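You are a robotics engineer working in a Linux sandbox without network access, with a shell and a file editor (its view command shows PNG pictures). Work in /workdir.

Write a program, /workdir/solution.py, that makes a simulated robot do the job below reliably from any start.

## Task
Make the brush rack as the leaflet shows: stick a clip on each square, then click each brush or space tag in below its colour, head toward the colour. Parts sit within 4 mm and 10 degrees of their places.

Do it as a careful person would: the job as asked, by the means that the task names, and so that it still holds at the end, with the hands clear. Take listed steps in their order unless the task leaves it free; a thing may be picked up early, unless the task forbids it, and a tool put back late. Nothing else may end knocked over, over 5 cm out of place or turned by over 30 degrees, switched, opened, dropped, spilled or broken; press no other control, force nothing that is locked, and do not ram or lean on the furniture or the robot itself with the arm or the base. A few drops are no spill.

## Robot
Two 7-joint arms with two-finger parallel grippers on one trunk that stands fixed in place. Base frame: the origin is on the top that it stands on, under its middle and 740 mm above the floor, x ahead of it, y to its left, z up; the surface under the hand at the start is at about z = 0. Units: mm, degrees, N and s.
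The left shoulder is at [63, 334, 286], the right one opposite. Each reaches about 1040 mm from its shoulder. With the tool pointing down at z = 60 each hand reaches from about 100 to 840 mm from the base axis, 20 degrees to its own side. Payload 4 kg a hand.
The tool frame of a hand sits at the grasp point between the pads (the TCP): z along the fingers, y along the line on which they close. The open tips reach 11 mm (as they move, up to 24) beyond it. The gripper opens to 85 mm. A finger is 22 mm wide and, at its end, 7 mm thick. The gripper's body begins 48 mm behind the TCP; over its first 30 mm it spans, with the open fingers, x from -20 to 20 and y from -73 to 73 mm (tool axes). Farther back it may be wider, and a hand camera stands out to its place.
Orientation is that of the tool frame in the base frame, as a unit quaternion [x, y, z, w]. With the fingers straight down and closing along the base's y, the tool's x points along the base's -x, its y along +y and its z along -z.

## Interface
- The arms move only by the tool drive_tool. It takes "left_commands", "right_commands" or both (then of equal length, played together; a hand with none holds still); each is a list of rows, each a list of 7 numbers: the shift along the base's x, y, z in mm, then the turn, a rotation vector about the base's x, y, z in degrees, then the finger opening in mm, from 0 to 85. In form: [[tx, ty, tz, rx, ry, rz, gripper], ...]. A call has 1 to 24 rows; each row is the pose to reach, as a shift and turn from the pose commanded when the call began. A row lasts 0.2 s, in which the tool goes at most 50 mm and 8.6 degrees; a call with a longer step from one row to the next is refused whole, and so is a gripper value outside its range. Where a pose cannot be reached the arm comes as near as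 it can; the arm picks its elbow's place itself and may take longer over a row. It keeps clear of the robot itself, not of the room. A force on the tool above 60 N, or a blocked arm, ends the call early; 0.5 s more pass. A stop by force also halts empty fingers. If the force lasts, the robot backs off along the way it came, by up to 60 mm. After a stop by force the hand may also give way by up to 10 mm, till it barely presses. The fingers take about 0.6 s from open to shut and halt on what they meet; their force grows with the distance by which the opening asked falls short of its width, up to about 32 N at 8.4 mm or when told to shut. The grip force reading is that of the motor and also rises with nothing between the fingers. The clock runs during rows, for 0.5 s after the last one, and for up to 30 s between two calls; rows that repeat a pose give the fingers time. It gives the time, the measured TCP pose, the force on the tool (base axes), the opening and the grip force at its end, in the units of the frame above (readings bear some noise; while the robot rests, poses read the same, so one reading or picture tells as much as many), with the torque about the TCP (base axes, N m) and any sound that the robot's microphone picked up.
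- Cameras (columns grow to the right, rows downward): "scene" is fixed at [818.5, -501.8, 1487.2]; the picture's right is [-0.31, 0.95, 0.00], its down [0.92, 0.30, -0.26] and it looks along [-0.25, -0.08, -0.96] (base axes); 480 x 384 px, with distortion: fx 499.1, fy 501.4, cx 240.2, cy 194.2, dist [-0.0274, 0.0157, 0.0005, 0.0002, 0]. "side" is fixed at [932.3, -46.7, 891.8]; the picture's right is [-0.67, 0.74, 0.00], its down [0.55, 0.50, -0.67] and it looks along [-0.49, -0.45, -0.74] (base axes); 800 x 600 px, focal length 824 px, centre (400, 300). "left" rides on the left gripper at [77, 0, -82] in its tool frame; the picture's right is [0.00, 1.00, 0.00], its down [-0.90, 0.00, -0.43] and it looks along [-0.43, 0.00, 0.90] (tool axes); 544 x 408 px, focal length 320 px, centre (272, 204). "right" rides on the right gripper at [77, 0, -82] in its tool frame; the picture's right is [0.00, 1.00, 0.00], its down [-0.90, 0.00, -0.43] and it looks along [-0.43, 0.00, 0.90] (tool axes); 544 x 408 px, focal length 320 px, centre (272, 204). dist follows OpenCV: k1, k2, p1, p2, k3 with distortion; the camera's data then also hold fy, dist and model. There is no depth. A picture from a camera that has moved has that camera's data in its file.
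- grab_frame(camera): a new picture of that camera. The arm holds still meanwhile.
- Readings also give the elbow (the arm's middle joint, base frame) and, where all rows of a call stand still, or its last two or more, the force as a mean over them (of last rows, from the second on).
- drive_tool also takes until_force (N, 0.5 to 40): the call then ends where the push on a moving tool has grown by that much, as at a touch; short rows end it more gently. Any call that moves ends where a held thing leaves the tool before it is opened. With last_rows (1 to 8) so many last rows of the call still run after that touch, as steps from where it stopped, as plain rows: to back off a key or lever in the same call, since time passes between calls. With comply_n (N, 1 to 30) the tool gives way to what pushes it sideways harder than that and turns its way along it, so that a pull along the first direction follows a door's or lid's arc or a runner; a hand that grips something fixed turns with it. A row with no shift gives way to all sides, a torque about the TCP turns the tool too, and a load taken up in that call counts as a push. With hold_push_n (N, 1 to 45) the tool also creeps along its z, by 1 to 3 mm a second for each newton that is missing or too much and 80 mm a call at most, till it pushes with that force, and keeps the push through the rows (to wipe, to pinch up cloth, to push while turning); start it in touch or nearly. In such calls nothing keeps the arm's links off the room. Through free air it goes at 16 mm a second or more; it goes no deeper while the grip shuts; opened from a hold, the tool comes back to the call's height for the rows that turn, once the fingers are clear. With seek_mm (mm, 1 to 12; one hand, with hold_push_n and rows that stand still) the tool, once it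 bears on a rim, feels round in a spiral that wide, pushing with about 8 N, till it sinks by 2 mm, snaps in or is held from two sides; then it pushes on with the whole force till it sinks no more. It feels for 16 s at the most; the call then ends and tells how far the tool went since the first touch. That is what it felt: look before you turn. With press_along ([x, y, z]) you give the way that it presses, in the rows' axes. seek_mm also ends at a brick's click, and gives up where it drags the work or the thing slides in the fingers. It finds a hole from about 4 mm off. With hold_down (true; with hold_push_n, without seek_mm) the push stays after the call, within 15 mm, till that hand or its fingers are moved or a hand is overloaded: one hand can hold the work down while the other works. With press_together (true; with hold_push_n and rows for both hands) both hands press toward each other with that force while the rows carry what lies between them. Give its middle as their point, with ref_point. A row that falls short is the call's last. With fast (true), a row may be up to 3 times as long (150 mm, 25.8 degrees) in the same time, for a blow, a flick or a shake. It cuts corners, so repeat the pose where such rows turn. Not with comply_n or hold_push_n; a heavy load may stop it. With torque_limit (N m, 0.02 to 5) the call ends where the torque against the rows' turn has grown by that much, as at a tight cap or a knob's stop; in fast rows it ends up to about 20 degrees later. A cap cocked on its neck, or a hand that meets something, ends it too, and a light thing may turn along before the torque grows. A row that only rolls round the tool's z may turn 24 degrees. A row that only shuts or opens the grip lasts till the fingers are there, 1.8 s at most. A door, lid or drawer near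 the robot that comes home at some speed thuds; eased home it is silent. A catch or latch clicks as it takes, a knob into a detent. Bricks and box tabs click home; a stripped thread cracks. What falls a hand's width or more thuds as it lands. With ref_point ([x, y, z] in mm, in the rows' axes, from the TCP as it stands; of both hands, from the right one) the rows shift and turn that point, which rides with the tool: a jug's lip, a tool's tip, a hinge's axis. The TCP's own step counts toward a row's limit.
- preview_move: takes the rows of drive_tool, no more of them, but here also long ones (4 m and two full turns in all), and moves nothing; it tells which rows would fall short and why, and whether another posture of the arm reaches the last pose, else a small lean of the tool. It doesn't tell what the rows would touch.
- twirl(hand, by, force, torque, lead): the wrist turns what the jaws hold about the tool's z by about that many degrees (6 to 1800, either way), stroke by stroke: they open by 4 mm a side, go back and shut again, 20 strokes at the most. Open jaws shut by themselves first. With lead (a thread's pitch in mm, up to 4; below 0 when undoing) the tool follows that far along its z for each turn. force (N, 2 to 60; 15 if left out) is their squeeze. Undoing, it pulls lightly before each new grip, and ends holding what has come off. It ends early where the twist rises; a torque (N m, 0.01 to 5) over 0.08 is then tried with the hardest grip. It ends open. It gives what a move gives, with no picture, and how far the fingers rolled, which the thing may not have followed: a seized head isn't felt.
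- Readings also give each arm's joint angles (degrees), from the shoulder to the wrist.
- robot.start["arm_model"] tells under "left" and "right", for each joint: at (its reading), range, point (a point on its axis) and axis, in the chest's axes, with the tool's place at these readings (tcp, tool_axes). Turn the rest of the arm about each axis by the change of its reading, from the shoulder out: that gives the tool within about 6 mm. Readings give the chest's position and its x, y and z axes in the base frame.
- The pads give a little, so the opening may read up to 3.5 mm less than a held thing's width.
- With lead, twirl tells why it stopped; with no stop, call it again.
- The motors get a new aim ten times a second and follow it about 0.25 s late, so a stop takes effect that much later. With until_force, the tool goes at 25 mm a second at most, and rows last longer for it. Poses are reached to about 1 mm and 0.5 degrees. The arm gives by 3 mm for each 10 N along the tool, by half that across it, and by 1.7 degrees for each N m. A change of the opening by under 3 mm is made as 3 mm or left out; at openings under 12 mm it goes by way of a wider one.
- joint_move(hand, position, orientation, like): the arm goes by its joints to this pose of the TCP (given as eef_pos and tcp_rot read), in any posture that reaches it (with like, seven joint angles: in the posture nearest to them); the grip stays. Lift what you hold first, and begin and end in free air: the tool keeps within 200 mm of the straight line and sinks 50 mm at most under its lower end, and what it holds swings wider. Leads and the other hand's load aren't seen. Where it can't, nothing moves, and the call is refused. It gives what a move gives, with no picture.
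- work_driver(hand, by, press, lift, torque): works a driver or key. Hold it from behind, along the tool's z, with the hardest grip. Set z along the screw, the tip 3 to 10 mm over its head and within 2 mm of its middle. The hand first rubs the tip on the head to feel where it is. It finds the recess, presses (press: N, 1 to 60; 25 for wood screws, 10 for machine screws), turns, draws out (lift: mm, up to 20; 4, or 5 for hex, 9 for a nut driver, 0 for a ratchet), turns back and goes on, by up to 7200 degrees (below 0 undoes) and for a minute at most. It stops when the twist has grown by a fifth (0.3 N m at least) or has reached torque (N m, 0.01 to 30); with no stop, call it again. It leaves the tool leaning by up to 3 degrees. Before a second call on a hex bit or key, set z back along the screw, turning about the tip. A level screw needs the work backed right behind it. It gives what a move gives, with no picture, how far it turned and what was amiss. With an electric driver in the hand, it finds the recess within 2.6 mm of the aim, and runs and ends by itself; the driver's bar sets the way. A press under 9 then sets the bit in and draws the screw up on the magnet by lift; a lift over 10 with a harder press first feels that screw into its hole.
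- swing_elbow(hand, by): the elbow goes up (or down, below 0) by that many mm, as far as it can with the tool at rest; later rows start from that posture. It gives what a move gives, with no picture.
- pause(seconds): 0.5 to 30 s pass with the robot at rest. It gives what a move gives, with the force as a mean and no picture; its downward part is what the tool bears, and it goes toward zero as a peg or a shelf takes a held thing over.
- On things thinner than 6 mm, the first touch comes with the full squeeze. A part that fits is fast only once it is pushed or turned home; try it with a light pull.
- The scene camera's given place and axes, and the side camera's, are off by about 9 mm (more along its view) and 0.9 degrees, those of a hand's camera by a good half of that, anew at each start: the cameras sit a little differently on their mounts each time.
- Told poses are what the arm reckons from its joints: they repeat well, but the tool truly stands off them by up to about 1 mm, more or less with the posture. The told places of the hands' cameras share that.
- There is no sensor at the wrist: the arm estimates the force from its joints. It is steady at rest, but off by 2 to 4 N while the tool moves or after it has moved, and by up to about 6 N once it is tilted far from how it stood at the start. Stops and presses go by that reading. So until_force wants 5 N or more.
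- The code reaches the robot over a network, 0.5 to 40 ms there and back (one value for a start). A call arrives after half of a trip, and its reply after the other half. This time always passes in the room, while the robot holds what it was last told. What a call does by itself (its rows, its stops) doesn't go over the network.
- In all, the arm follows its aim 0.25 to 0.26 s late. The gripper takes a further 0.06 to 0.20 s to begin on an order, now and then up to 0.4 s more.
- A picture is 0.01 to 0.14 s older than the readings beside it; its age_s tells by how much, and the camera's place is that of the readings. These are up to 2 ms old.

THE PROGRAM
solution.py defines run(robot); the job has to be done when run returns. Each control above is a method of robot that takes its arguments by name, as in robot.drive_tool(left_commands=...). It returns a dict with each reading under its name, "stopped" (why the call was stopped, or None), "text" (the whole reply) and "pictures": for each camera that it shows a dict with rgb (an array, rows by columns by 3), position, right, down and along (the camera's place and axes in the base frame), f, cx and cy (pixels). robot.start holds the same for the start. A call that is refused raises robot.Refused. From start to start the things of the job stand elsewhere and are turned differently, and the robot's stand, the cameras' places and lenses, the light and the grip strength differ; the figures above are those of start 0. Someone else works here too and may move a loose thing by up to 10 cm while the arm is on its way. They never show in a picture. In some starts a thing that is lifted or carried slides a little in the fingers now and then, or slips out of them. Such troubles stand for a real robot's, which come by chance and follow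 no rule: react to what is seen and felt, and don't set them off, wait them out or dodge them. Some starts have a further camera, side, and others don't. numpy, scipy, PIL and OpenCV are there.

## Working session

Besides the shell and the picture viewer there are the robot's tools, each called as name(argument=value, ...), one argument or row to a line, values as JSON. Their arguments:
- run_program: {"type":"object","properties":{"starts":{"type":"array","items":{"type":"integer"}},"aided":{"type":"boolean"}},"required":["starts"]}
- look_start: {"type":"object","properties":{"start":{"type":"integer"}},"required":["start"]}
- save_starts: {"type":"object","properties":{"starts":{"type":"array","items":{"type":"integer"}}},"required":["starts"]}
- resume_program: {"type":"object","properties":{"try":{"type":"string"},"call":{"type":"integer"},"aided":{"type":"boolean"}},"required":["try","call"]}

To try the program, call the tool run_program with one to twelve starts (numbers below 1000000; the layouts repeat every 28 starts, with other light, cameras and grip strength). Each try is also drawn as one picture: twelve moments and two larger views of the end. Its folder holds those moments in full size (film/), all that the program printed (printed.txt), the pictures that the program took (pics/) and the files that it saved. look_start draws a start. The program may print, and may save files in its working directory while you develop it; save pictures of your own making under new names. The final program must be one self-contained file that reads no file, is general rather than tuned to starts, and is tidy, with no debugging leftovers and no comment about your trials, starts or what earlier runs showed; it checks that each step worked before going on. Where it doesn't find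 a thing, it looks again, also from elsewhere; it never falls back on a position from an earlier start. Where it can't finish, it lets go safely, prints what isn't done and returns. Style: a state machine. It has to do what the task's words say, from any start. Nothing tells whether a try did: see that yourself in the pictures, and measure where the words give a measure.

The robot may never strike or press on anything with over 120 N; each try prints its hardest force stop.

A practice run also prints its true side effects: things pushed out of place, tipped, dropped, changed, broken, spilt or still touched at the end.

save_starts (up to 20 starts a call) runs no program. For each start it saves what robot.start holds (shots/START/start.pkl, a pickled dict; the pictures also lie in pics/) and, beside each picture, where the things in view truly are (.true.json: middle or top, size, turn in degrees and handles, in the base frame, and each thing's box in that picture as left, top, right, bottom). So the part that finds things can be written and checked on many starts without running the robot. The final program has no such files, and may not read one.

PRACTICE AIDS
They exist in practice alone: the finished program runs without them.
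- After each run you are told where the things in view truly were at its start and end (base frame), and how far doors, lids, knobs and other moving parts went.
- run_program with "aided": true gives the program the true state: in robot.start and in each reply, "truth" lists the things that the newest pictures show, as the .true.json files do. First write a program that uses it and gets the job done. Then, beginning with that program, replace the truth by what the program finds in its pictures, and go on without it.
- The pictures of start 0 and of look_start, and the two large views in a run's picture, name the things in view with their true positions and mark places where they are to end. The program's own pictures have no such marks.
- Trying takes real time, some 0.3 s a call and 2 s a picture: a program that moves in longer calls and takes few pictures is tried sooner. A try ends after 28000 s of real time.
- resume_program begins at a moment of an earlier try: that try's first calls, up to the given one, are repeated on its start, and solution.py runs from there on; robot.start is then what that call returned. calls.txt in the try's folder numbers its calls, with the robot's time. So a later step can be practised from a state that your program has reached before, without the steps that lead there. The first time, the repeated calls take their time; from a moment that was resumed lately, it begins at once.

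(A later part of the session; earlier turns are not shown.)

```bash
cd /workdir; cat src/e_*.py src/f_*.py
```

```text
# ---------------------------------------------------------------- what lies on the bench

BODY_CLEARANCE = 8.0
WORK_AREA = (-260, -540), (330, 540)  # in the frame's axes
GROUND_STEP = 5.0
GROUND = np.dstack(np.meshgrid(np.arange(-120, 211, GROUND_STEP), np.arange(-420, 421, GROUND_STEP), 0.0))
ALL_ROLLS = (0, 45, -45, 90, -90, 135, -135, 180)
LIKELY = {CLIP: 0.22, BRUSH: 0.3, TAG: 0.3}  # scores from afar that are worth a close look
CLEAR = {CLIP: 0.33, BRUSH: 0.45, TAG: 0.45}  # scores from afar that leave little doubt
CONFIRMED = {CLIP: 0.19, BRUSH: 0.55, TAG: 0.55}  # scores from close by
STILL_THERE = {CLIP: 0.17, BRUSH: 0.4, TAG: 0.3}  # scores of a known part, which may catch the light


class Bench:
    """What is known of the frame, the parts and the free room round them."""

    def __init__(self, frame, colours, leaflet):
        self.frame, self.colours, self.leaflet = frame, colours, leaflet
        self.home = frame  # the mat stays where it is if the frame is pushed
        self.leads = []  # where loose parts seem to lie
        self.doubts = []  # where a part was sought or gripped in vain
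        self.fitted = {}  # (slot, colour) -> the part that is fast there, in the frame's axes
        self.ground = frame(GROUND) + Z * (MAT_Z - BOARD_Z)
        self.bare = np.zeros(GROUND.shape[:2], bool)

    def may_hold(self, place):
        """Whether a part can lie at this place."""
        local = self.home.inverse()(place)[:2]
        return np.array_equal(local, np.clip(local, *WORK_AREA)) and leaflet_distance(self.leaflet, place) > 8

    def streaks(self, view, colour, level):
        swatch = self.frame(SWATCHES[colour] + box((-1, 1), (-1, 1), (0,)) * (SWATCH_HALF + 2))
        found = colour_streaks(view, self.colours[colour], swatch, level)
        return [streak for streak in found if self.may_hold(streak[0])]

    def note(self, view):
        """Takes in what a picture from high up shows."""
        pixels = view.project(self.ground)
        grey = sample(cv2.GaussianBlur(view.saturation, (0, 0), 2), pixels) < 0.2
        self.bare = np.where(sample(view.clear, pixels) > 0.99, grey, self.bare)
        for place, contrast in clip_spots(view):
            if self.may_hold(place):
                lead = fit_clip([view], place, 5, (MAT_Z,), UPRIGHT)
                self.add(replace(lead, score=lead.score + contrast / 2 - flaws(lead.pose, [view])[0]))
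        for colour in range(SLOTS):
            for streak in self.streaks(view, colour, MAT_Z) if (colour, colour) not in self.fitted else ():
                self.add(replace(fit_coloured([view], self.colours[colour], streak, (0, 90, -90, 180)), colour=colour))

    def add(self, lead):
        """Keeps the best of the leads that may be one thing."""
        spread = 16 if lead.shape is CLIP else 50
        lead.score *= 0.7 ** sum(d.colour == lead.colour and apart(d.middle, lead.middle) < 12 for d in self.doubts)
        same = [other for other in self.leads + self.fast()
                if other.colour == lead.colour and apart(other.middle, lead.middle) < spread]
        if lead.score > max([LIKELY[lead.shape] * 0.6] + [other.score for other in same]):
            self.leads = [other for other in self.leads if not any(other is s for s in same)] + [lead]

    def forget(self, part):
        """Drops the leads that this part accounts for."""
        def is_it(lead):
            same_colour = part.colour is not None and lead.colour == part.colour
            return same_colour or np.mean(cKDTree(flat(part.cloud)).query(flat(lead.cloud))[0] < 6) > 0.6

        self.leads = [lead for lead in self.leads if not is_it(lead)]

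    def fast(self):
        return [replace(part, pose=self.frame @ part.pose, score=np.inf) for part in self.fitted.values()]

    def best_lead(self, colour):
        return max((lead for lead in self.leads if lead.colour == colour), key=lambda lead: lead.score, default=None)

    def examine(self, views, lead):
        """The part near this lead as close pictures show it, or None."""
        on_rack = within(self.frame, lead.middle, FRAME_HALF)
        if lead.colour is None:
            clip = fit_clip(views, lead.middle, 9, (17, 20, 23, 27, 31) if on_rack else (0, 2, 4, 6, 8))
            found = [replace(clip, score=clip.score - flaws(clip.pose, views).sum())]
        else:
            found = [fit_coloured(views, self.colours[lead.colour], streak, ALL_ROLLS) for view in views
                     for streak in self.streaks(view, lead.colour, BOARD_Z + 8 if on_rack else MAT_Z)
                     if apart(streak[0], lead.middle) < 70]
        found = [replace(part, colour=lead.colour) for part in found if part.score > CONFIRMED[part.shape]]
        return max(found, key=lambda part: part.score, default=None)

    def follow(self, views, part, spread):
        """The part fitted to these pictures, starting from where it is thought to be; None if it isn't there."""
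        if part.colour is None:
            pose = refine(CLIP, part.pose, views, any_edge, (4, 3, 2, 2), spread)
            score = edge_score(pose, views)
        else:
            colour = self.colours[part.colour]
            pose = refine(part.shape, part.pose, views, colour_edge(colour), (14, 8, 4, 3, 2), spread)
            score = overlap(part.shape, pose, views, colour)
        return replace(part, pose=pose, score=score) if score > STILL_THERE[part.shape] else None

    def obstacles(self, scores):
        things = [lead for lead in self.leads + self.fast() if lead.score > scores[lead.shape]]
        return np.vstack([np.zeros((0, 3))] + [thing.cloud for thing in things])

    def level(self, points, views, least):
        """The height of the surface under these points."""
        on_mat = np.any([sample(v.saturation, v.project(flat(points) + Z * MAT_Z)) < 0.2 for v in views], 0)
        return np.select([within(self.frame, points, BOARD_HALF - 1), within(self.frame, points, FRAME_HALF + 1),
                          on_mat], [BOARD_Z, RIM_Z, MAT_Z], least)

    def headroom(self, tool, obstacles):
        """How far the hand's body stays above the mat, the frame and these points."""
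        body = tool(HAND)
        body = body[body[:, 2] < body[:, 2].min() + 40]
        floor = np.where(within(self.frame, body, FRAME_HALF + 25), RIM_Z, MAT_Z)
        under = np.where(apart(body[:, None], obstacles) < 30, obstacles[:, 2], 0).max(1, initial=0)
        return np.min(body[:, 2] - np.maximum(floor, under))

    def free_room(self):
        """A function that tells how far points lie inside the bare, free part of the mat."""
        def cells(points):
            return (self.home.inverse()(points) - GROUND[0, 0])[..., :2] / GROUND_STEP

        free = ndimage.binary_closing(self.bare, np.ones((9, 9))) & ~within(self.frame, self.ground, FRAME_HALF)
        columns, rows = np.clip(cells(self.obstacles(LIKELY)) + 0.5, 0, np.array(free.shape[::-1]) - 1).astype(int).T
        free[rows, columns] = free[[0, -1]] = free[:, [0, -1]] = False
        room = ndimage.distance_transform_edt(free).astype(np.float32) * GROUND_STEP
        return lambda points: sample(room, cells(points))


# ---------------------------------------------------------------- gripping and putting down

@dataclass
class Hold:
    """Where a part can be pinched: the fingertips best pass the point by bite, and must pass it by least."""
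    point: tuple
    axis: np.ndarray
    width: float
    bite: float
    least: float
    cost: float


# Only the first hold of each shape suits the rack; the others serve to fetch a part that lies badly.
HOLDS = {
    CLIP: [Hold((0, 0, 9), X, 10, 4.4, -1, 0), Hold((0, 0, 9), Y, 13.5, 4.4, -1, 6),
           Hold((0, 0, 1.3), X, 22, 3, 1, 10), Hold((0, 0, 1.3), Y, 22, 3, 1, 10)],
    BRUSH: [Hold((47.7, 0, AXIS_Z), Y, 19.5, 4.2, 1.8, 0), Hold((-38.7, 0, 10), Y, 24, 6, -1, 15),
            Hold((47.7, 0, AXIS_Z), Z, 12, 6, 1.5, 5), Hold((-38.7, 0, 12), Z, 24, 6, 1, 20),
            Hold((-38.7, 0, 15), X, 36, 4, 0, 30)],
    TAG: [Hold((34, 0, AXIS_Z), Y, 22.4, 4, -1, 0), Hold((-21, 0, 4.2), Y, 17.2, 2.8, -0.5, 25),
          Hold((34, 0, AXIS_Z), Z, 11, 4, -4, 5)]}
SYMMETRIES = {CLIP: (0, 180), BRUSH: (0,), TAG: (0,)}
TIP_CLEARANCE = 1.2
RELEASE_LEANS = (55, 45, 35, 25, 15)
DETOUR_COST, HOPELESS_COST = 25, 450


@dataclass
class Grasp:
    shape: Shape
    hold: Hold
    tool: Pose
    opening: float
    held: Pose  # the part in the tool frame, once the fingers have squared it up
    direct: bool = False  # good enough to go straight to the rack

    def resembles(self, other):
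        """Whether both take a part that lies the same way up in the same way."""
        return (self.hold is other.hold and self.held.near(other.held, 12, 20)
                and angle(Z @ self.tool.R, Z @ other.tool.R) < 20)

    @property
    def hover(self):
        """Drawn back along the fingers to the height for travel."""
        forward = self.tool.R @ Z
        return self.tool.moved(forward * (SAFE_Z - self.tool(fingertips(self.opening))[:, 2].min()) / forward[2])


def squared_up(held, hold):
    """Closing fingers turn the hold's axis onto theirs and push its point between them."""
    axis = held.R @ hold.axis
    rotation = turn(swing(axis, Y * np.sign(axis[1]))) @ held.R
    return Pose(rotation, held(hold.point) * (1, 0, 1) - rotation @ hold.point)


def placing(arm, grasp, target):
    """The tool's pose that brings the held part to the target with the wrist least wound up, or None."""
    tools = [target @ level_pose((0, 0, 0), yaw) @ grasp.held.inverse() for yaw in SYMMETRIES[grasp.shape]]
    return min(filter(arm.reaches, tools), key=lambda tool: abs(arm.posture(tool)[6]), default=None)


def righting(grasp):
    """The tool's pose over the origin that lets the part go on the mat as upright and low as may be, with its cost."""
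    upright = grasp.held.R.T
    lean, roll = swing(-Z, upright @ Z), heading((-upright[2, 2], upright[1, 2]))
    rotations = [turn(-unit(lean) * max(np.linalg.norm(lean) - limit, 0)) @ upright for limit in RELEASE_LEANS]
    rotations += [turn(X * (np.clip(roll, -limit, limit) - roll)) @ upright for limit in RELEASE_LEANS]
    options = []
    for rotation in rotations:
        tool = Pose(rotation, np.zeros(3))
        part, leaning = tool @ grasp.held, angle(rotation @ Z, -Z)
        height = MAT_Z - min(part(grasp.shape.points)[:, 2].min(), part.p[2],
                             tool(fingertips(grasp.hold.width + 10))[:, 2].min() - TIP_CLEARANCE,
                             tool(HAND)[:, 2].min() - BODY_CLEARANCE - 1)
        middle = part(grasp.shape.middle)
        fall = height + middle[2] - grasp.shape.middle[2] - MAT_Z
        cost = max(part.tilt - 8, 0) + 0.5 * fall + 1.5 * max(fall - 8, 0) + 0.1 * leaning
        if leaning < max(RELEASE_LEANS) + 1:
            options.append((tool.moved(Z * height - flat(middle)), cost))
    return min(options, key=lambda option: option[1])


def attitudes(part):
    """Ways to set the fingers on a part, as (cost, hold, the tool's rotation, its pitch), the plainest first."""
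    ways = []
    for hold in HOLDS[part.shape]:
        axis = part.pose.R @ hold.axis
        for flip, twist, roll in product((0, 180), (0, -15, 15, -30, 30), range(-35, 36, 5)):
            rolled = turn(Z * (heading(axis) + 90 + flip + twist)) @ DOWN @ turn(X * roll)
            askew = np.degrees(np.arccos(min(abs(axis @ rolled @ Y), 1)))
            for pitch in range(-55, 56, 5) if askew < 36 else ():
                cost = hold.cost + 0.8 * askew + 0.4 * np.hypot(roll, pitch)
                ways.append((cost, hold, rolled @ turn(Y * pitch), pitch))
    return sorted(ways, key=lambda way: way[0])


def fit_fingers(part, hold, rotation, pitch, obstacles, level):
    """The deepest grasp in this attitude that touches nothing else, with a cost for what its bite lacks."""
    axis, point = part.pose.R @ hold.axis @ rotation, part.pose(hold.point)
    opening = hold.width / abs(axis[1]) + 22 * abs(axis[0] / axis[1]) + 12
    tips = Pose(rotation, point + rotation @ X * np.clip(pitch / 2, -7.5, 7.5))
    own, others = squared_up(tips.inverse() @ part.pose, hold)(part.shape.cloud), tips.inverse()(obstacles)
    in_the_way = np.vstack([own[abs(own[:, 1]) > hold.width / 2 + 1.5], others])
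    in_the_way = in_the_way[np.all(abs(in_the_way[:, :2]) < (12.5, opening / 2 + 9), 1)]
    corners = tips(flat(fingertips(opening)))
    uneven = hold.width / 2 * abs(axis[2])
    bite = min(hold.bite + uneven, in_the_way[:, 2].min(initial=np.inf) - 1.5,
               np.min(corners[:, 2] - level(corners) - TIP_CLEARANCE) / -rotation[2, 2])
    tool = tips.moved(rotation @ Z * (bite - tip_depth(hold.width)))
    cost = 5 * (hold.bite + uneven - bite) + 30 * max(hold.least + uneven - bite, 0)
    return Grasp(part.shape, hold, tool, opening, squared_up(tool.inverse() @ part.pose, hold)), cost


def plan_grasp(arm, bench, part, views, target, fruitless):
    """The best way to take this part that isn't like the fruitless ones, or None."""
    around = bench.obstacles(CLEAR)
    obstacles = around[apart(around, part.middle) < 130]
    floor = MAT_Z if part.cloud[:, 2].min() > MAT_Z - 3 else TABLE_Z
    best, lowest = None, HOPELESS_COST
    for cost, hold, rotation, pitch in attitudes(part):
        if cost >= lowest:
            break
        if not arm.nearly_reaches(Pose(rotation, part.pose(hold.point) - rotation @ Z * 20)):
            continue
        grasp, lack = fit_fingers(part, hold, rotation, pitch, obstacles, lambda at: bench.level(at, views, floor))
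        poses = grasp.tool, grasp.hover, grasp.tool.moved(Z * SAFE_Z)
        if cost + lack > min(lowest, 280) or not all(map(arm.reaches, poses)):
            continue
        headroom = bench.headroom(grasp.tool, np.vstack([around, part.cloud]))
        if headroom < BODY_CLEARANCE:
            continue
        grasp.direct = cost + part.pose.tilt < 1 and lack < 5 and placing(arm, grasp, target) is not None
        cost += lack + max(2 * BODY_CLEARANCE - headroom, 0) + 0.02 * abs(arm.posture(grasp.tool)[6])
        cost += 0 if grasp.direct else DETOUR_COST + righting(grasp)[1]
        cost += 20 * sum(map(grasp.resembles, fruitless))
        if cost < lowest:
            best, lowest = grasp, cost
    return best


def plan_berth(arm, bench, grasp):
    """The tool's pose for laying the held part on the mat, where it has room and can be taken well; or None."""
    over_origin, _ = righting(grasp)
    outline = np.vstack([grasp.held(grasp.shape.cloud[::12]), fingertips(grasp.hold.width + 24) - Z * 20])
    places, room = flat(bench.ground[::2, ::2].reshape(-1, 3)), bench.free_room()
    places = places[(abs(apart(places, arm.shoulder) - 490) < 160) & (room(places) > 15)]
    obstacles, options = bench.obstacles(LIKELY), []
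    for yaw in range(0, 360, 15) if len(places) else ():
        tool = level_pose((0, 0, 0), yaw) @ over_origin
        outward = unit(flat(places - arm.shoulder)) @ (tool @ grasp.held).R @ X
        merit = (np.minimum(room(places[:, None] + tool(outline)).min(1), 30) + 8 * np.minimum(outward + 0.5, 0)
                 - 0.01 * apart(places, arm.pose.p) - 0.01 * angle(tool.R @ X, arm.pose.R @ X))
        options += zip(merit, [tool] * len(places), places)
    for _, tool, place in sorted(options, key=lambda option: -option[0]):
        tool = tool.moved(place)
        if arm.reaches(tool) and arm.reaches(arm.lifted(tool)) and bench.headroom(tool, obstacles) > BODY_CLEARANCE:
            return tool
    return None
```

```bash
cd /workdir; cat src/g_*.py
```

```text
# ---------------------------------------------------------------- the state machine

class State(Enum):
    MAKE_ROOM = auto()
    FIND_FRAME = auto()
    CHOOSE = auto()
    SURVEY = auto()
    INSPECT = auto()
    GRASP = auto()
    SET_ASIDE = auto()
    PLACE = auto()
    FASTEN = auto()
    RECOVER = auto()
    REVIEW = auto()
    FINISH = auto()
    DONE = auto()


@dataclass(eq=False)
class Step:
    """One part to make fast: the clip of a slot (colour None), or the brush or tag of its colour."""
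    slot: int
    colour: int
    looks: int = 0
    surveys: int = 0
    grasps: int = 0
    fruitless: list = field(default_factory=list)  # the grasps that didn't bring the part to the rack
    clicked: bool = False

    @property
    def key(self):
        return self.slot, self.colour

    def __str__(self):
        return f"the {'clip' if self.colour is None else 'brush or tag'} of square {self.slot + 1}"


FRAME_SEARCH = [(260, -305), (370, -215), (260, -450), (430, -360), (395, -70)]  # from the shoulder
REST = (370, -260, -35)  # from the shoulder
CALIBRATION_VIEWS = [(0, 260, -25, 0), (-40, 230, -10, -45), (0, 250, 0, -120), (60, 200, 0, 135), (-60, 170, 10, 50)]
# Each survey has its distance and its aims in the frame's axes: a quick one, a close one and a wide one.
SURVEYS = [(335, [(-60, -380), (130, -370), (130, -120), (140, 130), (140, 390), (-80, 340)]),
           (230, [(x, y * np.sign(x)) for x in (-60, 140) for y in range(-400, 401, 200)]),
           (335, [(-120, -470), (180, -460), (200, -150), (200, 160), (180, 470), (-110, 430)])]
MAX_LOOKS, MAX_GRASPS, MAX_REVIEWS, MAX_MISHAPS = 45, 16, 3, 120
PLACE_TOLERANCE, TURN_TOLERANCE = {CLIP: 2.6, BRUSH: 3.3, TAG: 3.3}, 7.0
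TACK_FORCE, STICK_FORCE, CLICK_FORCE = 5.0, 26.0, 46.0
CLICK_X = 15.0  # where the fingertips push a part home, just clear of the prongs
CHANNEL_Z = 2.5  # the floor of a clip's channel


class RackBuilder:
    """Each state has a method of its name, which does that state's work and gives the next state."""

    def __init__(self, robot):
        self.robot, self.arm, self.bench = robot, Arm(robot), None
        self.steps = [Step(slot, None) for slot in range(SLOTS)] + [Step(slot, slot) for slot in range(SLOTS)]
        self.step = self.part = self.views = self.plan = None
        self.mishaps = self.reviews = 0

    def run(self):
        state = State.MAKE_ROOM
        while state is not State.DONE:
            try:
                state = getattr(self, state.name.lower())()
            except (Mishap, self.robot.Refused) as mishap:
                print(f"{state.name.lower()}, {self.step or 'setting up'}: {mishap}")
                self.mishaps += 1
                state = State.RECOVER if self.mishaps < MAX_MISHAPS else State.FINISH

    # ---- looking

    def look(self, point, distance, lean=0.0, spin=0.0, side=0.0):
        """A picture of this point, with the tool as nearly in the given attitude as reach and room allow."""
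        arm = self.arm
        opening = 0 if arm.holding else WIDE_OPEN
        changes = product((0, -10, 10, -20, 20), np.arange(-60, 61, 2.5), (0, 30, 60, -40))
        for aside, inward, farther in sorted(changes, key=lambda c: 3 * abs(c[0]) + abs(c[1]) + abs(c[2]) / 2):
            rotation = arm.attitude(point, side + aside, lean + inward, spin)
            tool = Pose(rotation, point - rotation @ CAMERA(Z * (distance + farther)))
            if arm.lift(tool, opening) < 1 and arm.reaches(tool):
                arm.travel(tool, opening)
                return arm.view()
        raise Mishap("the place can't be looked at")

    def overlook(self, point, distance=335):
        self.bench.note(self.look(flat(point) + Z * MAT_Z, distance, CAMERA_DOWN + 5))

    def view_rack(self, pose_of_tool, refound=False):
        """A picture from pose_of_tool() with the fingers shut; follows the frame if it has been moved."""
        bench = self.bench
        self.arm.travel(pose_of_tool(), 0)
        view = self.arm.view()
        frame = track_frame(view, bench.frame)
        if not frame and not refound:
            self.refind_frame()
            return self.view_rack(pose_of_tool, refound=True)
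        bench.frame = frame or bench.frame
        return view

    def refind_frame(self):
        bench = self.bench
        for aside in (0, -130, 130):
            view = self.look(bench.frame((-50, aside, 0)), 370, CAMERA_DOWN, 30)
            frame = track_frame(view, bench.frame) or refind_frame(view, bench.frame, bench.colours)
            if frame:
                bench.frame = frame
                return
        raise Mishap("the frame can't be found")

    # ---- the places on the rack

    def target(self, step):
        """Where the step's part is let go."""
        in_channel = step.colour is not None and not step.clicked
        return self.bench.frame @ level_pose(SQUARES[step.slot] + Z * CHANNEL_Z * in_channel)

    def finger_over(self, place):
        """The pose of shut fingers, broadside to the row, with their tips at this place in the frame's axes."""
        return self.bench.frame @ Pose(turn(Z * -90) @ DOWN, place + Z * tip_depth(0))

    def verify(self, step, shape):
        """The step's part in the frame's axes if it lies as it should; else None, with a lead to it."""
        bench, square = self.bench, SQUARES[step.slot]
        view = self.view_rack(lambda: self.finger_over(square + (CLICK_X / 2, 5, 55)))
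        due = Sighting(shape, bench.frame @ level_pose(square), 1, step.colour)
        if shape is CLIP:
            part = fit_clip([view], due.pose.p, 6, (BOARD_Z,), UPRIGHT)
            part = part if part.score > CONFIRMED[CLIP] else None
        else:
            part = bench.follow([view], due, (5, 5, 0, 0, 0, 5))
        gauge = box((0, BRUSH.middle[0]), (0,), (0,))
        for yaw in SYMMETRIES[shape] if part else ():
            pose = part.pose @ level_pose((0, 0, 0), yaw)
            if (apart(pose(gauge), due.pose(gauge)).max() < PLACE_TOLERANCE[shape]
                    and pose.near(due.pose, np.inf, TURN_TOLERANCE)):
                return replace(part, pose=bench.frame.inverse() @ pose)
        bench.add(replace(part or due, score=1))
        return None

    def press_on(self, part, place, force, enough=lambda: False):
        """Presses with shut fingers on a part at this place, both in the frame's axes."""
        under = part.cloud[abs(part.cloud[:, 0] - place[0]) < 8]
        tool = self.finger_over(flat(place) + Z * (under[:, 2].max() + 2.5))
        self.arm.travel(tool, 0)
        pressed = self.arm.lower(tool) < 2 and self.arm.press(force, enough)
        self.arm.rise()
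        if not pressed:
            raise Mishap("the fingers didn't meet the part where it was seen")

    # ---- states

    def make_room(self):
        """The left hand isn't needed and moves off; the right one draws away from the leaflet."""
        way = max(230 - self.robot.start["left_eef_pos"][1], 0)
        rows = [[0, y, 0, 0, 0, 0, WIDE_OPEN] for y in np.linspace(0, way, 2 + int(way / ROW_SHIFT))[1:].tolist()]
        self.robot.drive_tool(left_commands=rows)
        self.arm.drive(line(self.arm.pose, self.arm.pose.moved((60, 0, 40)), ROW_SHIFT))
        return State.FIND_FRAME

    def find_frame(self):
        """Finds the frame by its row of colours, and calibrates the hand camera on it."""
        arm = self.arm
        for aim in FRAME_SEARCH * 2:
            arm.optics = Optics()
            wide = self.look(flat(arm.shoulder) + (*aim, MAT_Z), 380, CAMERA_DOWN)
            spots = [place for place, _ in colour_spots(wide)]
            if len(spots) < 3:
                continue
            middle = np.median(spots, 0)
            first, second = sorted(spots, key=lambda spot: apart(spot, middle))[:2]
            across = (heading(second - first) - heading(middle - arm.shoulder)) % 180 - 90
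            view = self.look(middle, 350, CAMERA_DOWN, across)
            found = discover_frame(view)
            if found:
                arm.optics.white = board_white(view, found[0])
                wide, view = (View(tinted.picture, arm.optics, WIDE_OPEN) for tinted in (wide, view))
                found = discover_frame(view)
            if not found:
                continue
            frame, colours = found
            views = [self.look(frame((-50, aside, 0)), *attitude) for aside, *attitude in CALIBRATION_VIEWS]
            frame = calibrate(arm.optics, views, frame, colours)
            if frame:
                arm.leaflet = find_leaflet([wide, view, *views], frame)
                self.bench = Bench(frame, colours, arm.leaflet)
                return State.CHOOSE
        return State.FINISH

    def choose(self):
        """The next step in the leaflet's order: clips, then brushes, then tags."""
        def turn_in_leaflet(step):
            lead = bench.best_lead(step.colour)
            return step.colour is not None, lead is not None and lead.shape is TAG

        bench = self.bench
        due = [step for step in self.steps if step.key not in bench.fitted
               and step.looks < MAX_LOOKS and step.grasps < MAX_GRASPS
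               and (step.surveys < len(SURVEYS) or bench.best_lead(step.colour))
               and (step.colour is None or (step.slot, None) in bench.fitted)]
        self.part = self.plan = None
        if not due:
            return State.REVIEW
        step = self.step = min(due, key=turn_in_leaflet)
        lead = bench.best_lead(step.colour)
        return State.INSPECT if lead and (step.surveys or lead.score > LIKELY[lead.shape]) else State.SURVEY

    def survey(self):
        """Looks all round the frame, from other places each time."""
        distance, aims = SURVEYS[self.step.surveys]
        self.step.surveys += 1
        for aim in aims:
            self.overlook(self.bench.home((*aim, 0)), distance)
        return State.CHOOSE

    def inspect(self):
        """Looks closely at the best lead from two sides, at another slant each time."""
        bench, lead = self.bench, self.bench.best_lead(self.step.colour)
        distance, lean = 180 if lead.shape is CLIP else 205, (0, -10, 10)[self.step.looks % 3]
        self.step.looks += 1
        bench.leads = [other for other in bench.leads if other is not lead]
        self.views = [self.look(lead.middle, distance, lean, side=side) for side in (-20, 20)]
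        self.part = bench.examine(self.views, lead)
        if not self.part:
            bench.doubts.append(lead)
            if lead.score > CLEAR[lead.shape]:
                self.overlook(lead.middle)
            return State.CHOOSE
        bench.forget(self.part)
        if apart(self.part.middle, lead.middle) > 30:
            bench.add(self.part)
            return State.CHOOSE
        return State.GRASP

    def grasp(self):
        """Takes the part, after a last look from just above it."""
        arm, bench, step, part = self.arm, self.bench, self.step, self.part
        step.grasps += 1
        plan = self.plan = plan_grasp(arm, bench, part, self.views, self.target(step), step.fruitless)
        if not plan:
            bench.doubts.append(part)
            raise Mishap("the fingers can't get at the part")
        step.fruitless.append(plan)
        arm.travel(plan.hover, plan.opening)
        latest = bench.follow([arm.view()], part, (3, 3, 0, 0, 0, 3))
        if not latest or not latest.pose.near(part.pose, 3, 5):
            raise Mishap("the part isn't where it was")
        short = arm.lower(plan.tool)
        if short > 3:
            raise Mishap("the fingers met something on their way down")
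        if arm.reply["stopped"]:
            arm.drive([arm.pose.moved(Z * 2)])
        arm.grip(0)
        if abs(arm.width - plan.hold.width) > (2.5 if plan.direct else 5):
            raise Mishap("the fingers didn't close on the part as they should")
        if plan.direct:
            step.fruitless.pop()
        plan.held = squared_up(arm.measured.inverse() @ part.pose, plan.hold)
        arm.load = plan.held(part.shape.points)
        arm.rise()
        return State.PLACE if plan.direct else State.SET_ASIDE

    def set_aside(self):
        """Lays a part that isn't held well enough on a free spot, to be taken afresh."""
        arm, plan = self.arm, self.plan
        tool = plan_berth(arm, self.bench, plan) or plan.tool
        arm.travel(tool, 0)
        arm.lower(tool)
        self.bench.add(replace(self.part, pose=arm.pose @ plan.held, score=1))
        arm.let_go()
        return State.CHOOSE

    def place(self):
        """Sets a clip on its square, or lays a brush or tag into its clip."""
        def tool():
            pose = placing(arm, plan, self.target(self.step))
            if not pose:
                raise Mishap("the square is out of reach")
            return pose

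        arm, plan = self.arm, self.plan
        toward_colours = self.bench.frame.R @ ((0, 0, 0) if plan.shape is CLIP else (-25, 0, 65))
        view = self.view_rack(lambda: tool().moved(toward_colours))
        if plan.shape is not CLIP:
            seen = refine(plan.shape, view.tool @ plan.held, [view], colour_edge(self.bench.colours[self.step.colour]),
                          (14, 8, 4, 3, 2), (3, 3, 1, 3, 3, 3))
            if not seen.near(view.tool @ plan.held, 12, 9):
                raise Mishap("the part has turned in the fingers")
            arm.travel(tool(), 0)
        arm.snapped = False
        if arm.lower(tool().moved(Z * (1.5 if plan.shape is CLIP else -0.5))) > 6:
            raise Mishap("the part met something over its place")
        if plan.shape is CLIP:
            arm.press(TACK_FORCE)
        arm.let_go()
        return State.FASTEN

    def fasten(self):
        """Clicks a brush or tag home, presses the clip's pad on, and checks the result."""
        arm, bench, step, shape = self.arm, self.bench, self.step, self.part.shape
        part = self.verify(step, shape)
        if not part:
            raise Mishap("the part doesn't lie in its place")
        clip = part if shape is CLIP else bench.fitted[step.slot, None]
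        if shape is not CLIP and not arm.snapped:
            self.press_on(part, clip.pose.p + X * CLICK_X, CLICK_FORCE, lambda: arm.snapped)
        step.clicked |= arm.snapped
        self.press_on(clip, clip.pose.p, STICK_FORCE)
        if shape is not CLIP and not step.clicked:
            raise Mishap("the part didn't click in")
        part = self.verify(step, shape)
        if not part:
            raise Mishap("the part moved under the press")
        bench.fitted[step.key] = part
        return State.CHOOSE

    def recover(self):
        """Frees the hand and looks where the frame and the part have got to."""
        arm, where = self.arm, self.arm.pose.p
        if arm.holding:
            return State.SET_ASIDE
        arm.load = None
        if arm.opening == 0 and arm.width > 3:
            arm.let_go()
        if not self.bench:
            return State.FIND_FRAME
        self.overlook(where)
        return State.CHOOSE

    def review(self):
        """Looks over the finished slots once more."""
        self.reviews += 1
        fitted = self.bench.fitted
        faulty = [step for step in self.steps if step.colour is not None and step.key in fitted
                  and not self.verify(step, fitted[step.key].shape)]
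        for step in faulty:
            del fitted[step.key]
        return State.CHOOSE if faulty and self.reviews < MAX_REVIEWS else State.FINISH

    def finish(self):
        """Puts down whatever is held, lifts the hand clear and tells what isn't done."""
        arm = self.arm
        try:
            if arm.holding:
                arm.lower(arm.pose.moved(-Z * arm.pose(arm.load)[:, 2].min()))
                arm.let_go()
            arm.load = None
            arm.travel(Pose(DOWN, arm.shoulder + REST), WIDE_OPEN)
        except (Mishap, self.robot.Refused) as mishap:
            print(f"finish: {mishap}")
        missing = [str(step) for step in self.steps if not self.bench or step.key not in self.bench.fitted]
        print("Not done: " + ", ".join(missing) if missing else "The rack is complete.")
        return State.DONE


def run(robot):
    RackBuilder(robot).run()
```

```bash
cd /workdir/dev; cat runlog.py; echo ------; cat t12.py; echo ------; cat ed.py build.sh; echo -----; cat e_stress.py; ls /workdir/runs | tail -30 | tr '\n' ' '; df -h /workdir | tail -1
```

```text
import glob, json, pickle, re, sys, os
import numpy as np, cv2
sys.path.insert(0,'/workdir/dev')
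from sol import *
from mont import mont
np.set_printoptions(precision=2, suppress=True, linewidth=200)
class Run:
    def __init__(s,n,st=''):
        s.dir=glob.glob('/workdir/runs/%03d_start%s'%(n,st if st!='' else '*'))[0]
        s.log=pickle.load(open(s.dir+'/log.pkl','rb'))
        s.optics=Optics(); s.optics.seat=Pose(*s.log['seat']); s.optics.white=s.log['white']
        s.colours=s.log['colours']
        if s.log['frame']: s.frame=Pose(*s.log['frame']); s.home=Pose(*s.log['home'])
        grabs=[int(l.split()[0]) for l in open(s.dir+'/calls.txt') if 'grab_frame' in l]
        pics=sorted((p for p in glob.glob(s.dir+'/pics/*.png') if not os.path.basename(p).startswith('000')),key=lambda p:int(os.path.basename(p).split('_')[0]))
        s.pics=dict(zip(grabs,pics)); s.calls={c[0]:c for c in s.log['calls']}
    def before(s,call):
        return s.calls[max(k for k in s.calls if k<=call)]
    def view(s,call):
        p=s.pics[call]; d=json.load(open(p[:-4]+'.json')); d['rgb']=cv2.imread(p)[:,:,::-1].copy(); d['n']=call
        return View(d,s.optics,s.before(call)[5])
    def truth(s,call):
        return s.calls[min(k for k in s.calls if k>=call)][8]
    def show(s,a,b,cols=4,scale=0.7):
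        ims=[]
        for k,p in s.pics.items():
            if a<=k<=b:
                im=cv2.imread(p); cv2.putText(im,'#%d'%k,(4,20),0,0.7,(0,255,255),2); ims.append(im)
        sheet(ims,cols,scale)
def sheet(ims,cols=4,scale=1.0,out='/workdir/dev/m.png'):
    h=max(i.shape[0] for i in ims); w=max(i.shape[1] for i in ims)
    rows=(len(ims)+cols-1)//cols; M=np.zeros((rows*h,min(cols,len(ims))*w,3),np.uint8)
    for k,i in enumerate(ims): M[k//cols*h:k//cols*h+i.shape[0],k%cols*w:k%cols*w+i.shape[1]]=i
    cv2.imwrite(out,cv2.resize(M,None,fx=scale,fy=scale,interpolation=cv2.INTER_AREA if scale<1 else cv2.INTER_CUBIC))
def draw(view,parts,zoom=2,around=None,half=80):
    im=cv2.resize(view.picture['rgb'][:,:,::-1].copy(),None,fx=zoom,fy=zoom,interpolation=cv2.INTER_CUBIC)
    for (shape,pose),col in zip(parts,[(0,0,255),(0,255,255),(255,0,255),(0,255,0)]*10):
        pts,_=Drawing(shape,pose,view).edges()
        for u,v in (view.project(pose(pts))+0.5)*zoom-0.5 if len(pts) else []: cv2.circle(im,(int(round(u)),int(round(v))),1,col,-1)
    if around is not None:
        u,v=np.clip(view.project(around),half,np.array(view.shape[::-1])-half).astype(int)*zoom
        im=im[v-half*zoom:v+half*zoom,u-half*zoom:u+half*zoom].copy()
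    cv2.putText(im,'#%s'%view.picture.get('n',''),(4,16),0,0.5,(0,255,255),1)
    return im
if __name__=='__main__':
    a=sys.argv; Run(int(a[1]),a[2]).show(int(a[3]),int(a[4]),*([int(a[5]),float(a[6])] if len(a)>5 else []))
------
from runlog import *
ims=[]
for d in sorted(glob.glob('/workdir/runs/038_*')):
    R=Run(38,d.split('start')[-1]); txt=open(d+'/printed.txt').read()
    for m in re.finditer(r'clip of square \d: INJECTED.*\n#(\d+)',txt):
        k=min(k for k in R.pics if k>int(m[1])); v=R.view(k); b=Bench(R.home,R.colours,Pose(*R.log['leaflet'])); b.note(v)
        T=[t for t in R.truth(k) if 'clip' in t['name'] and within(R.home,np.array(t['centre']),FRAME_HALF)]
        out=[]
        for t in T:
            l=[l for l in b.leads if l.colour is None and apart(l.middle,np.array(t['centre']))<12]
            out.append('%s/%d:%s'%(R.home.inverse()(t['centre'])[:2].round(),t['tilt'],'%.2f(%.0f)'%(l[0].score,apart(l[0].middle,np.array(t['centre']))) if l else '--'))
        print(d[-2:],k,' '.join(out),'false',[round(float(l.score),2) for l in b.leads if l.colour is None and within(R.home,l.middle,FRAME_HALF) and all(apart(l.middle,np.array(t['centre']))>12 for t in T)])
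    ims.append(draw(v,[],2,R.home((0,0,0)),110))
sheet(ims,3)
------
def sub(f,a,b):
    import glob
    f=glob.glob('/workdir/src/%s_*.py'%f)[0] if len(f)==1 else f
    s=open(f).read(); assert s.count(a)==1,(f,a,s.count(a)); open(f,'w').write(s.replace(a,b))
cd /workdir; cat src/[a-z]_*.py > dev/sol.py
if [ "$1" = final ]; then cp dev/sol.py solution.py; else cat dev/sol.py dev/wrap.py $1 > solution.py; fi
-----
_init=RackBuilder.__init__; _place=RackBuilder.place
def _init2(self,robot):
    _init(self,robot); self.rng=np.random.default_rng(int(robot.start['pictures']['right']['rgb'].sum())); self.drops={}
    lo=[0,1,3,1][self.rng.integers(4)]
    self.steps=[s for s in self.steps if lo<=s.slot<lo+4]
def _place2(self):
    arm,rng=self.arm,self.rng
    if self.drops.get(self.step.key,0)<(1 if self.step.colour is None else 2):
        self.drops[self.step.key]=self.drops.get(self.step.key,0)+1
        goal=arm.lifted(placing(arm,self.plan,self.target(self.step)))
        for _ in range(50):
            t=min(rng.uniform(0.4,1.1),1); lean=rng.choice([0,0,30,70])
            pose=arm.pose.moved((goal.p-arm.pose.p)*t+flat(rng.normal(0,8,3)),turn_vector(goal.R@arm.pose.R.T)*t)
            ax=(pose@self.plan.held).R@(X if self.step.colour is not None else turn(Z*rng.uniform(0,360))@X)
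            pose=arm.lifted(pose.moved(-Z*20,ax*lean*rng.choice([-1,1])))
            if arm.reaches(pose) and self.bench.home.inverse()(pose.p)[0]<170: break
        else: return _place(self)
        arm.travel(pose,0); arm.grip(arm.width+25); arm.drive([arm.pose]*3); arm.grip(0)
        raise Mishap('INJECTED drop lean %d at %s'%(lean,self.bench.frame.inverse()(pose.p)[:2]))
    return _place(self)
RackBuilder.__init__=_init2; RackBuilder.place=_place2; TILT=False
_j0=_judge
_judge=lambda rel:_j0([r for r in rel if abs(r[2])<119 and -1<=r[1]<=8 and r[4]>20.5])
035_start17 035_start18 035_start19 035_start20 035_start22 035_start23 035_start26 035_start27 036_start14 036_start19 036_start22 036_start23 036_start24 036_start4 036_start5 036_start8 037_start0 037_start1 037_start2 037_start21 037_start3 037_start6 037_start7 037_start9 038_start10 038_start11 038_start12 038_start13 038_start15 038_start16 /dev/vda        252G  4.6G   77G   6% /
```

```bash
cd /workdir/dev; cat wrap.py; echo ------; cat t5.py; echo -----; cat coll.py
```

```text
# ================= development wrapper =================
import pickle as _pk, time as _time, traceback as _tb
np.set_printoptions(precision=1, suppress=True, linewidth=220)
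class Spy:
    def __init__(s, r):
        s.r=r; s.start=r.start; s.Refused=r.Refused; s.n=0; s.last=r.start; s.job=None; s.T=[dict(t) for t in r.start.get('truth',[])]; s.calls=[]; s.spent={}; s.inhand=None; s.where={}
    def watch(s,r):
        if not r.get('truth') or 'right_eef_pos' not in r: return
        T=[t for t in r['truth'] if 'centre' in t]
        tool=Pose(Rotation.from_quat(r['right_tcp_rot']).as_matrix(),np.array(r['right_eef_pos']))
        t=min(T,key=lambda t:np.linalg.norm(np.array(t['centre'])-tool(Z*20))+(0 if s.job and s.job.plan and s.job.plan.shape.name in t['name'] else 1000))
        if s.job and s.job.arm.load is not None and s.job.step.colour!=7:
            now=(tool.inverse()(t['centre']),t['tilt'],angle(tool.R@Z,-Z))
            if s.inhand is None: s.inhand=s.pre
            if s.inhand is not None and (np.linalg.norm(now[0]-s.inhand[0])>2 or (abs(now[1]-s.inhand[1])>2 and abs(now[2]-s.inhand[2])<1.5)):
                print('     #%d SLID'%s.n,now[0]-s.inhand[0],'tilt',s.inhand[1],'->',now[1],'w',r['right_gripper_width']); s.inhand=now
        else: s.inhand=None; s.pre=(tool.inverse()(t['centre']),t['tilt'],angle(tool.R@Z,-Z))
    def __getattr__(s,name):
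        def f(**k):
            s.n+=1; t0=_time.time()
            try: r=getattr(s.r,name)(**k)
            except s.Refused as e: print('     #%d REFUSED'%s.n,name,e,k); raise
            s.last=r; s.spent[name]=s.spent.get(name,0)+round(_time.time()-t0,2); s.watch(r)
            if name=='grab_frame': r['pictures'][k['camera']]['n']=s.n
            ex=[x[:170] for x in r['text'].split('\n') if not x.startswith(('left_','right_','chest','time','right joints','left joints','hardest','stops so'))]
            if ex and name!='grab_frame': print('     #%d'%s.n,ex,'F',r.get('right_contact_force'),'w',r.get('right_gripper_width'),r.get('right_eef_pos'))
            if (name=='joint_move' or name=='drive_tool' and 'right_commands' in k) and s.job:
                s.calls.append((s.n,np.array(k['position']) if 'position' in k else s.job.arm.pose.p+k['right_commands'][-1][:3],len(k.get('right_commands',[])),r['right_eef_pos'],r['right_contact_force'],r['right_gripper_width'],r['stopped'],r['right_joint angles'],r.get('truth'),r['right_tcp_rot'],s.job.arm.load is not None))
            return r
        return f
def _desc(p):
    return '%s at %s head %.0f tilt %.0f z %.1f s %.2f'%(p.shape.name,p.middle[:2],heading(p.pose.R@X),p.pose.tilt,p.pose.p[2],p.score) if p else 'None'
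def _true(spy,p):
    T=[t for t in spy.last.get('truth') or [] if 'centre' in t and 'frame' not in t['name']]
    if not T: return ''
    t=min(T,key=lambda t:np.linalg.norm(np.array(t['centre'])-p)); return '| true %s %s yaw %s tilt %s'%(t['name'].split()[-1],t['centre'],t['yaw'],t['tilt'])
def _relstate(T):
    f=[t for t in T if 'frame' in t['name']][0]
    th=np.radians(f['yaw']-90); M=np.array([[np.cos(th),np.sin(th)],[-np.sin(th),np.cos(th)]]); out=[]
    for t in T:
        if t is f or 'centre' not in t: continue
        d=M@(np.array(t['centre'][:2])-f['centre'][:2])
        out.append((t['name'].split()[-1],round((d[1]+157.5)/45),round(float(d[0]),1),round(float((d[1]+180)%45-22.5),1),t['centre'][2],(t['yaw']-f['yaw']+90)%360-90,t['tilt']))
    return f,sorted(out)
def _judge(rel):
    bad=[]; want={'clip':(-22,24),'brush':(-4.3,29),'tag':(-9,23)}
    for n,slot,x,y,z,yaw,tilt in rel:
        if n not in want: continue
        if n=='clip': yaw=(yaw+90)%180-90
        if np.hypot(x-want[n][0],y)>3.2 or abs(yaw)>6 or tilt>6 or abs(z-want[n][1])>0.6 or not 0<=slot<8: bad.append((n,slot,x,y,z,yaw,tilt))
    return 'n=%d bad=%s'%(len(rel),bad)
def _audit(job,spy):
    arm,F=job.arm,job.bench.frame
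    def state():
        job.look(F((0,0,0)),330,-20,30); spy.grab_frame(camera='scene'); arm.drive([arm.pose]); return _relstate(spy.last['truth'])
    f,before=state(); print('BEFORE',before); print('AUDIT before',_judge(before))
    if not TILT: return
    tool=F@Pose(turn(Z*-90)@DOWN,np.array([-111,0,41.8-17])); arm.travel(tool,30); arm.lower(tool); arm.grip(0)
    piv=F((119,0,-9))-arm.pose.p; ey=F.R@Y; p0=arm.pose
    for sgn in (1,-1):
        piv=F((119,0,-9))-np.array(spy.last['right_eef_pos'])
        arm.reply=spy.drive_tool(right_commands=[[0,0,0,*map(float,sgn*ey*58*i/24),0] for i in range(1,25)],ref_point=piv.tolist()); arm.reply=spy.pause(seconds=1)
    arm.pose=arm.measured; arm.grip(30); arm.rise()
    f,after=state(); print('AUDIT after',_judge(after))
TILT=True
def run(robot):
    spy=Spy(robot); job=spy.job=RackBuilder(spy); t00=_time.time(); rec=[]
    def wrap(name):
        m=getattr(job,name)
        def f():
            if name!='choose': print('#%d t%.0f %s %s'%(spy.n,spy.last.get('time_s') or job.arm.reply['time_s'],name.upper(),job.step.key if job.step else ''))
            lead=job.bench.best_lead(job.step.colour) if name=='inspect' else None
            try: return m()
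            finally:
                if name=='inspect':
                    print('     lead',_desc(lead),'->',_desc(job.part),_true(spy,(job.part or lead).middle))
                if name=='grasp' and job.plan:
                    g=job.plan; print('     hold',[h is g.hold for h in HOLDS[g.shape]].index(True),'direct' if g.direct else 'rough',job.arm.posture(g.tool).round(),'room %.0f'%job.arm.leaflet_room(job.arm.posture(g.tool)),'lean %.0f'%angle(g.tool.R@Z,-Z),'askew',np.degrees(np.arcsin((job.part.pose.R@g.hold.axis@g.tool.R)[[0,2]])),'w',job.arm.width,'pred',(job.arm.pose@g.held)(g.shape.middle),'%.0f'%(job.arm.pose@g.held).tilt,_true(spy,(job.arm.pose@g.held)(g.shape.middle)))
                if name=='survey': print('     leads',' '.join('%s%s:%.2f'%(l.shape.name[0],'' if l.colour is None else l.colour,l.score) for l in sorted(job.bench.leads,key=lambda l:-l.score)))
        setattr(job,name,f)
    for st in State:
        if st is not State.DONE: wrap(st.name.lower())
    v0=job.verify
    def verify(step,shape):
        p=v0(step,shape)
        print('     #%d verify'%spy.n,'%s head %.1f tilt %.1f s %.2f'%(p.pose.p-SQUARES[step.slot],heading(p.pose.R@X),p.pose.tilt,p.score) if p else 'FAILED '+_desc(job.bench.best_lead(step.colour)))
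        return p
    job.verify=verify
    try:
        job.run()
        print('SUMMARY calls %d sim %.0f s real %.0f s mishaps %d fitted %d'%(spy.n,job.arm.reply['time_s'],_time.time()-t00,job.mishaps,len(job.bench.fitted) if job.bench else -1))
        print('SPENT',{k:round(v) for k,v in spy.spent.items()})
        if 'truth' in robot.start: _audit(job,spy)
    except Exception: print('CRASH',_tb.format_exc())
    o,b=job.arm.optics,job.bench
    _pk.dump(dict(seat=(o.seat.R,o.seat.p),white=o.white,colours=b and b.colours,frame=b and (b.frame.R,b.frame.p),home=b and (b.home.R,b.home.p),leaflet=job.arm.leaflet and (job.arm.leaflet.R,job.arm.leaflet.p),calls=spy.calls),open('log.pkl','wb'))
    print(' '*3000)
------
from coll import *
import time
from multiprocessing import Pool
def job(a):
    R=load(a); b=R.bench; arm=R.arm; out=[]
    for k in R.survey: b.note(R.view(k))
    T=np.array([t['centre'] for t in R.truth(R.survey[0]) if 'clip' in t['name']])
    cl=sorted([l for l in b.leads if l.colour is None],key=lambda l:-l.score)
    out.append(' '.join('%s%.2f'%('' if apart(T,l.middle).min()<10 else 'F',l.score) for l in cl))
    keep=list(b.leads); n=0
    for lead,ks in R.looks:
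        V=[R.view(k) for k in ks]; part=b.examine(V,lead)
        if not part:
            if lead.colour is not None or apart(T,lead.middle).min()<10: out.append('LOST %s %s'%(lead.shape.name,lead.middle))
            continue
        d='%s %s tilt %.0f s %.2f'%(part.shape.name,part.middle.round(),part.pose.tilt,part.score)
        if part.colour is None and apart(T,part.middle).min()>3: out.append('FALSE '+d+' zone %s'%b.may_hold(part.middle)); continue
        b.leads=list(keep); b.forget(part); t=time.time(); arm.pose=V[1].tool
        g=plan_grasp(arm,b,part,V,b.frame@level_pose(SQUARES[part.colour or 0]),[])
        if not g: out.append('NONE '+d+' %.1fs'%(time.time()-t))
        elif not g.direct:
            h=[h is g.hold for h in HOLDS[g.shape]].index(True); lean=angle(g.tool.R@Z,-Z); be=plan_berth(arm,b,g)
            if h or lean>22 or be is None: out.append(d+' h%d lean %.0f j %s askew %s bite %.1f -> tilt %.0f berth %s %.1fs'%(h,lean,arm.posture(g.tool).round(),np.degrees(np.arcsin((part.pose.R@g.hold.axis@g.tool.R)[[0,2]])).round(),24.3-g.held(g.hold.point)[2],(righting(g)[0]@g.held).tilt,be is not None,time.time()-t))
    print('==',a[1],'\n   '.join(out),flush=True)
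if __name__=='__main__':
    cv2.setNumThreads(1); sel=list(map(int,sys.argv[1:]))
    Pool(2).map(job,[a for a in allruns() if not sel or a[1] in sel],1)
-----
from runlog import *
class _Rb: start=pickle.load(open('/workdir/shots/0/start.pkl','rb'))
def allruns():
    return sorted(((int(d.split('/')[-1][:3]),int(d.split('start')[-1])) for a in ('033','034','035') for d in glob.glob('/workdir/runs/%s_*'%a)),key=lambda a:a[1])
def load(st):
    n=[a for a in allruns() if a[1]==st][0][0] if not isinstance(st,tuple) else st[0]; st=st[1] if isinstance(st,tuple) else st
    R=Run(n,st); R.arm=Arm(_Rb); R.arm.leaflet=Pose(*R.log['leaflet']); R.bench=Bench(R.home,R.colours,R.arm.leaflet); keys=list(R.pics)
    R.text=open(R.dir+'/printed.txt').read(); c=int(re.search(r'#(\d+) t\d+ SURVEY',R.text)[1])
    R.setup=[k for k in keys if k<=c]; R.survey=[k for k in keys if k>c][:6]; R.looks=[]
    for m in re.finditer(r'#(\d+) t\d+ INSPECT \(\d, (\w+)\)\n +lead (\w[\w ]*) at \[ *([-\d.]+) +([-\d.]+) *\]',R.text):
        shape={'clip':CLIP,'brush':BRUSH,'space tag':TAG}[m[3]]
        R.looks.append((Sighting(shape,level_pose(np.array([float(m[4]),float(m[5]),14])-shape.middle),1,eval(m[2])),[k for k in keys if k>int(m[1])][:2]))
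    return R
def near(R,x,y): return min(R.looks,key=lambda l:apart(l[0].middle,np.array([x,y,0])))
```

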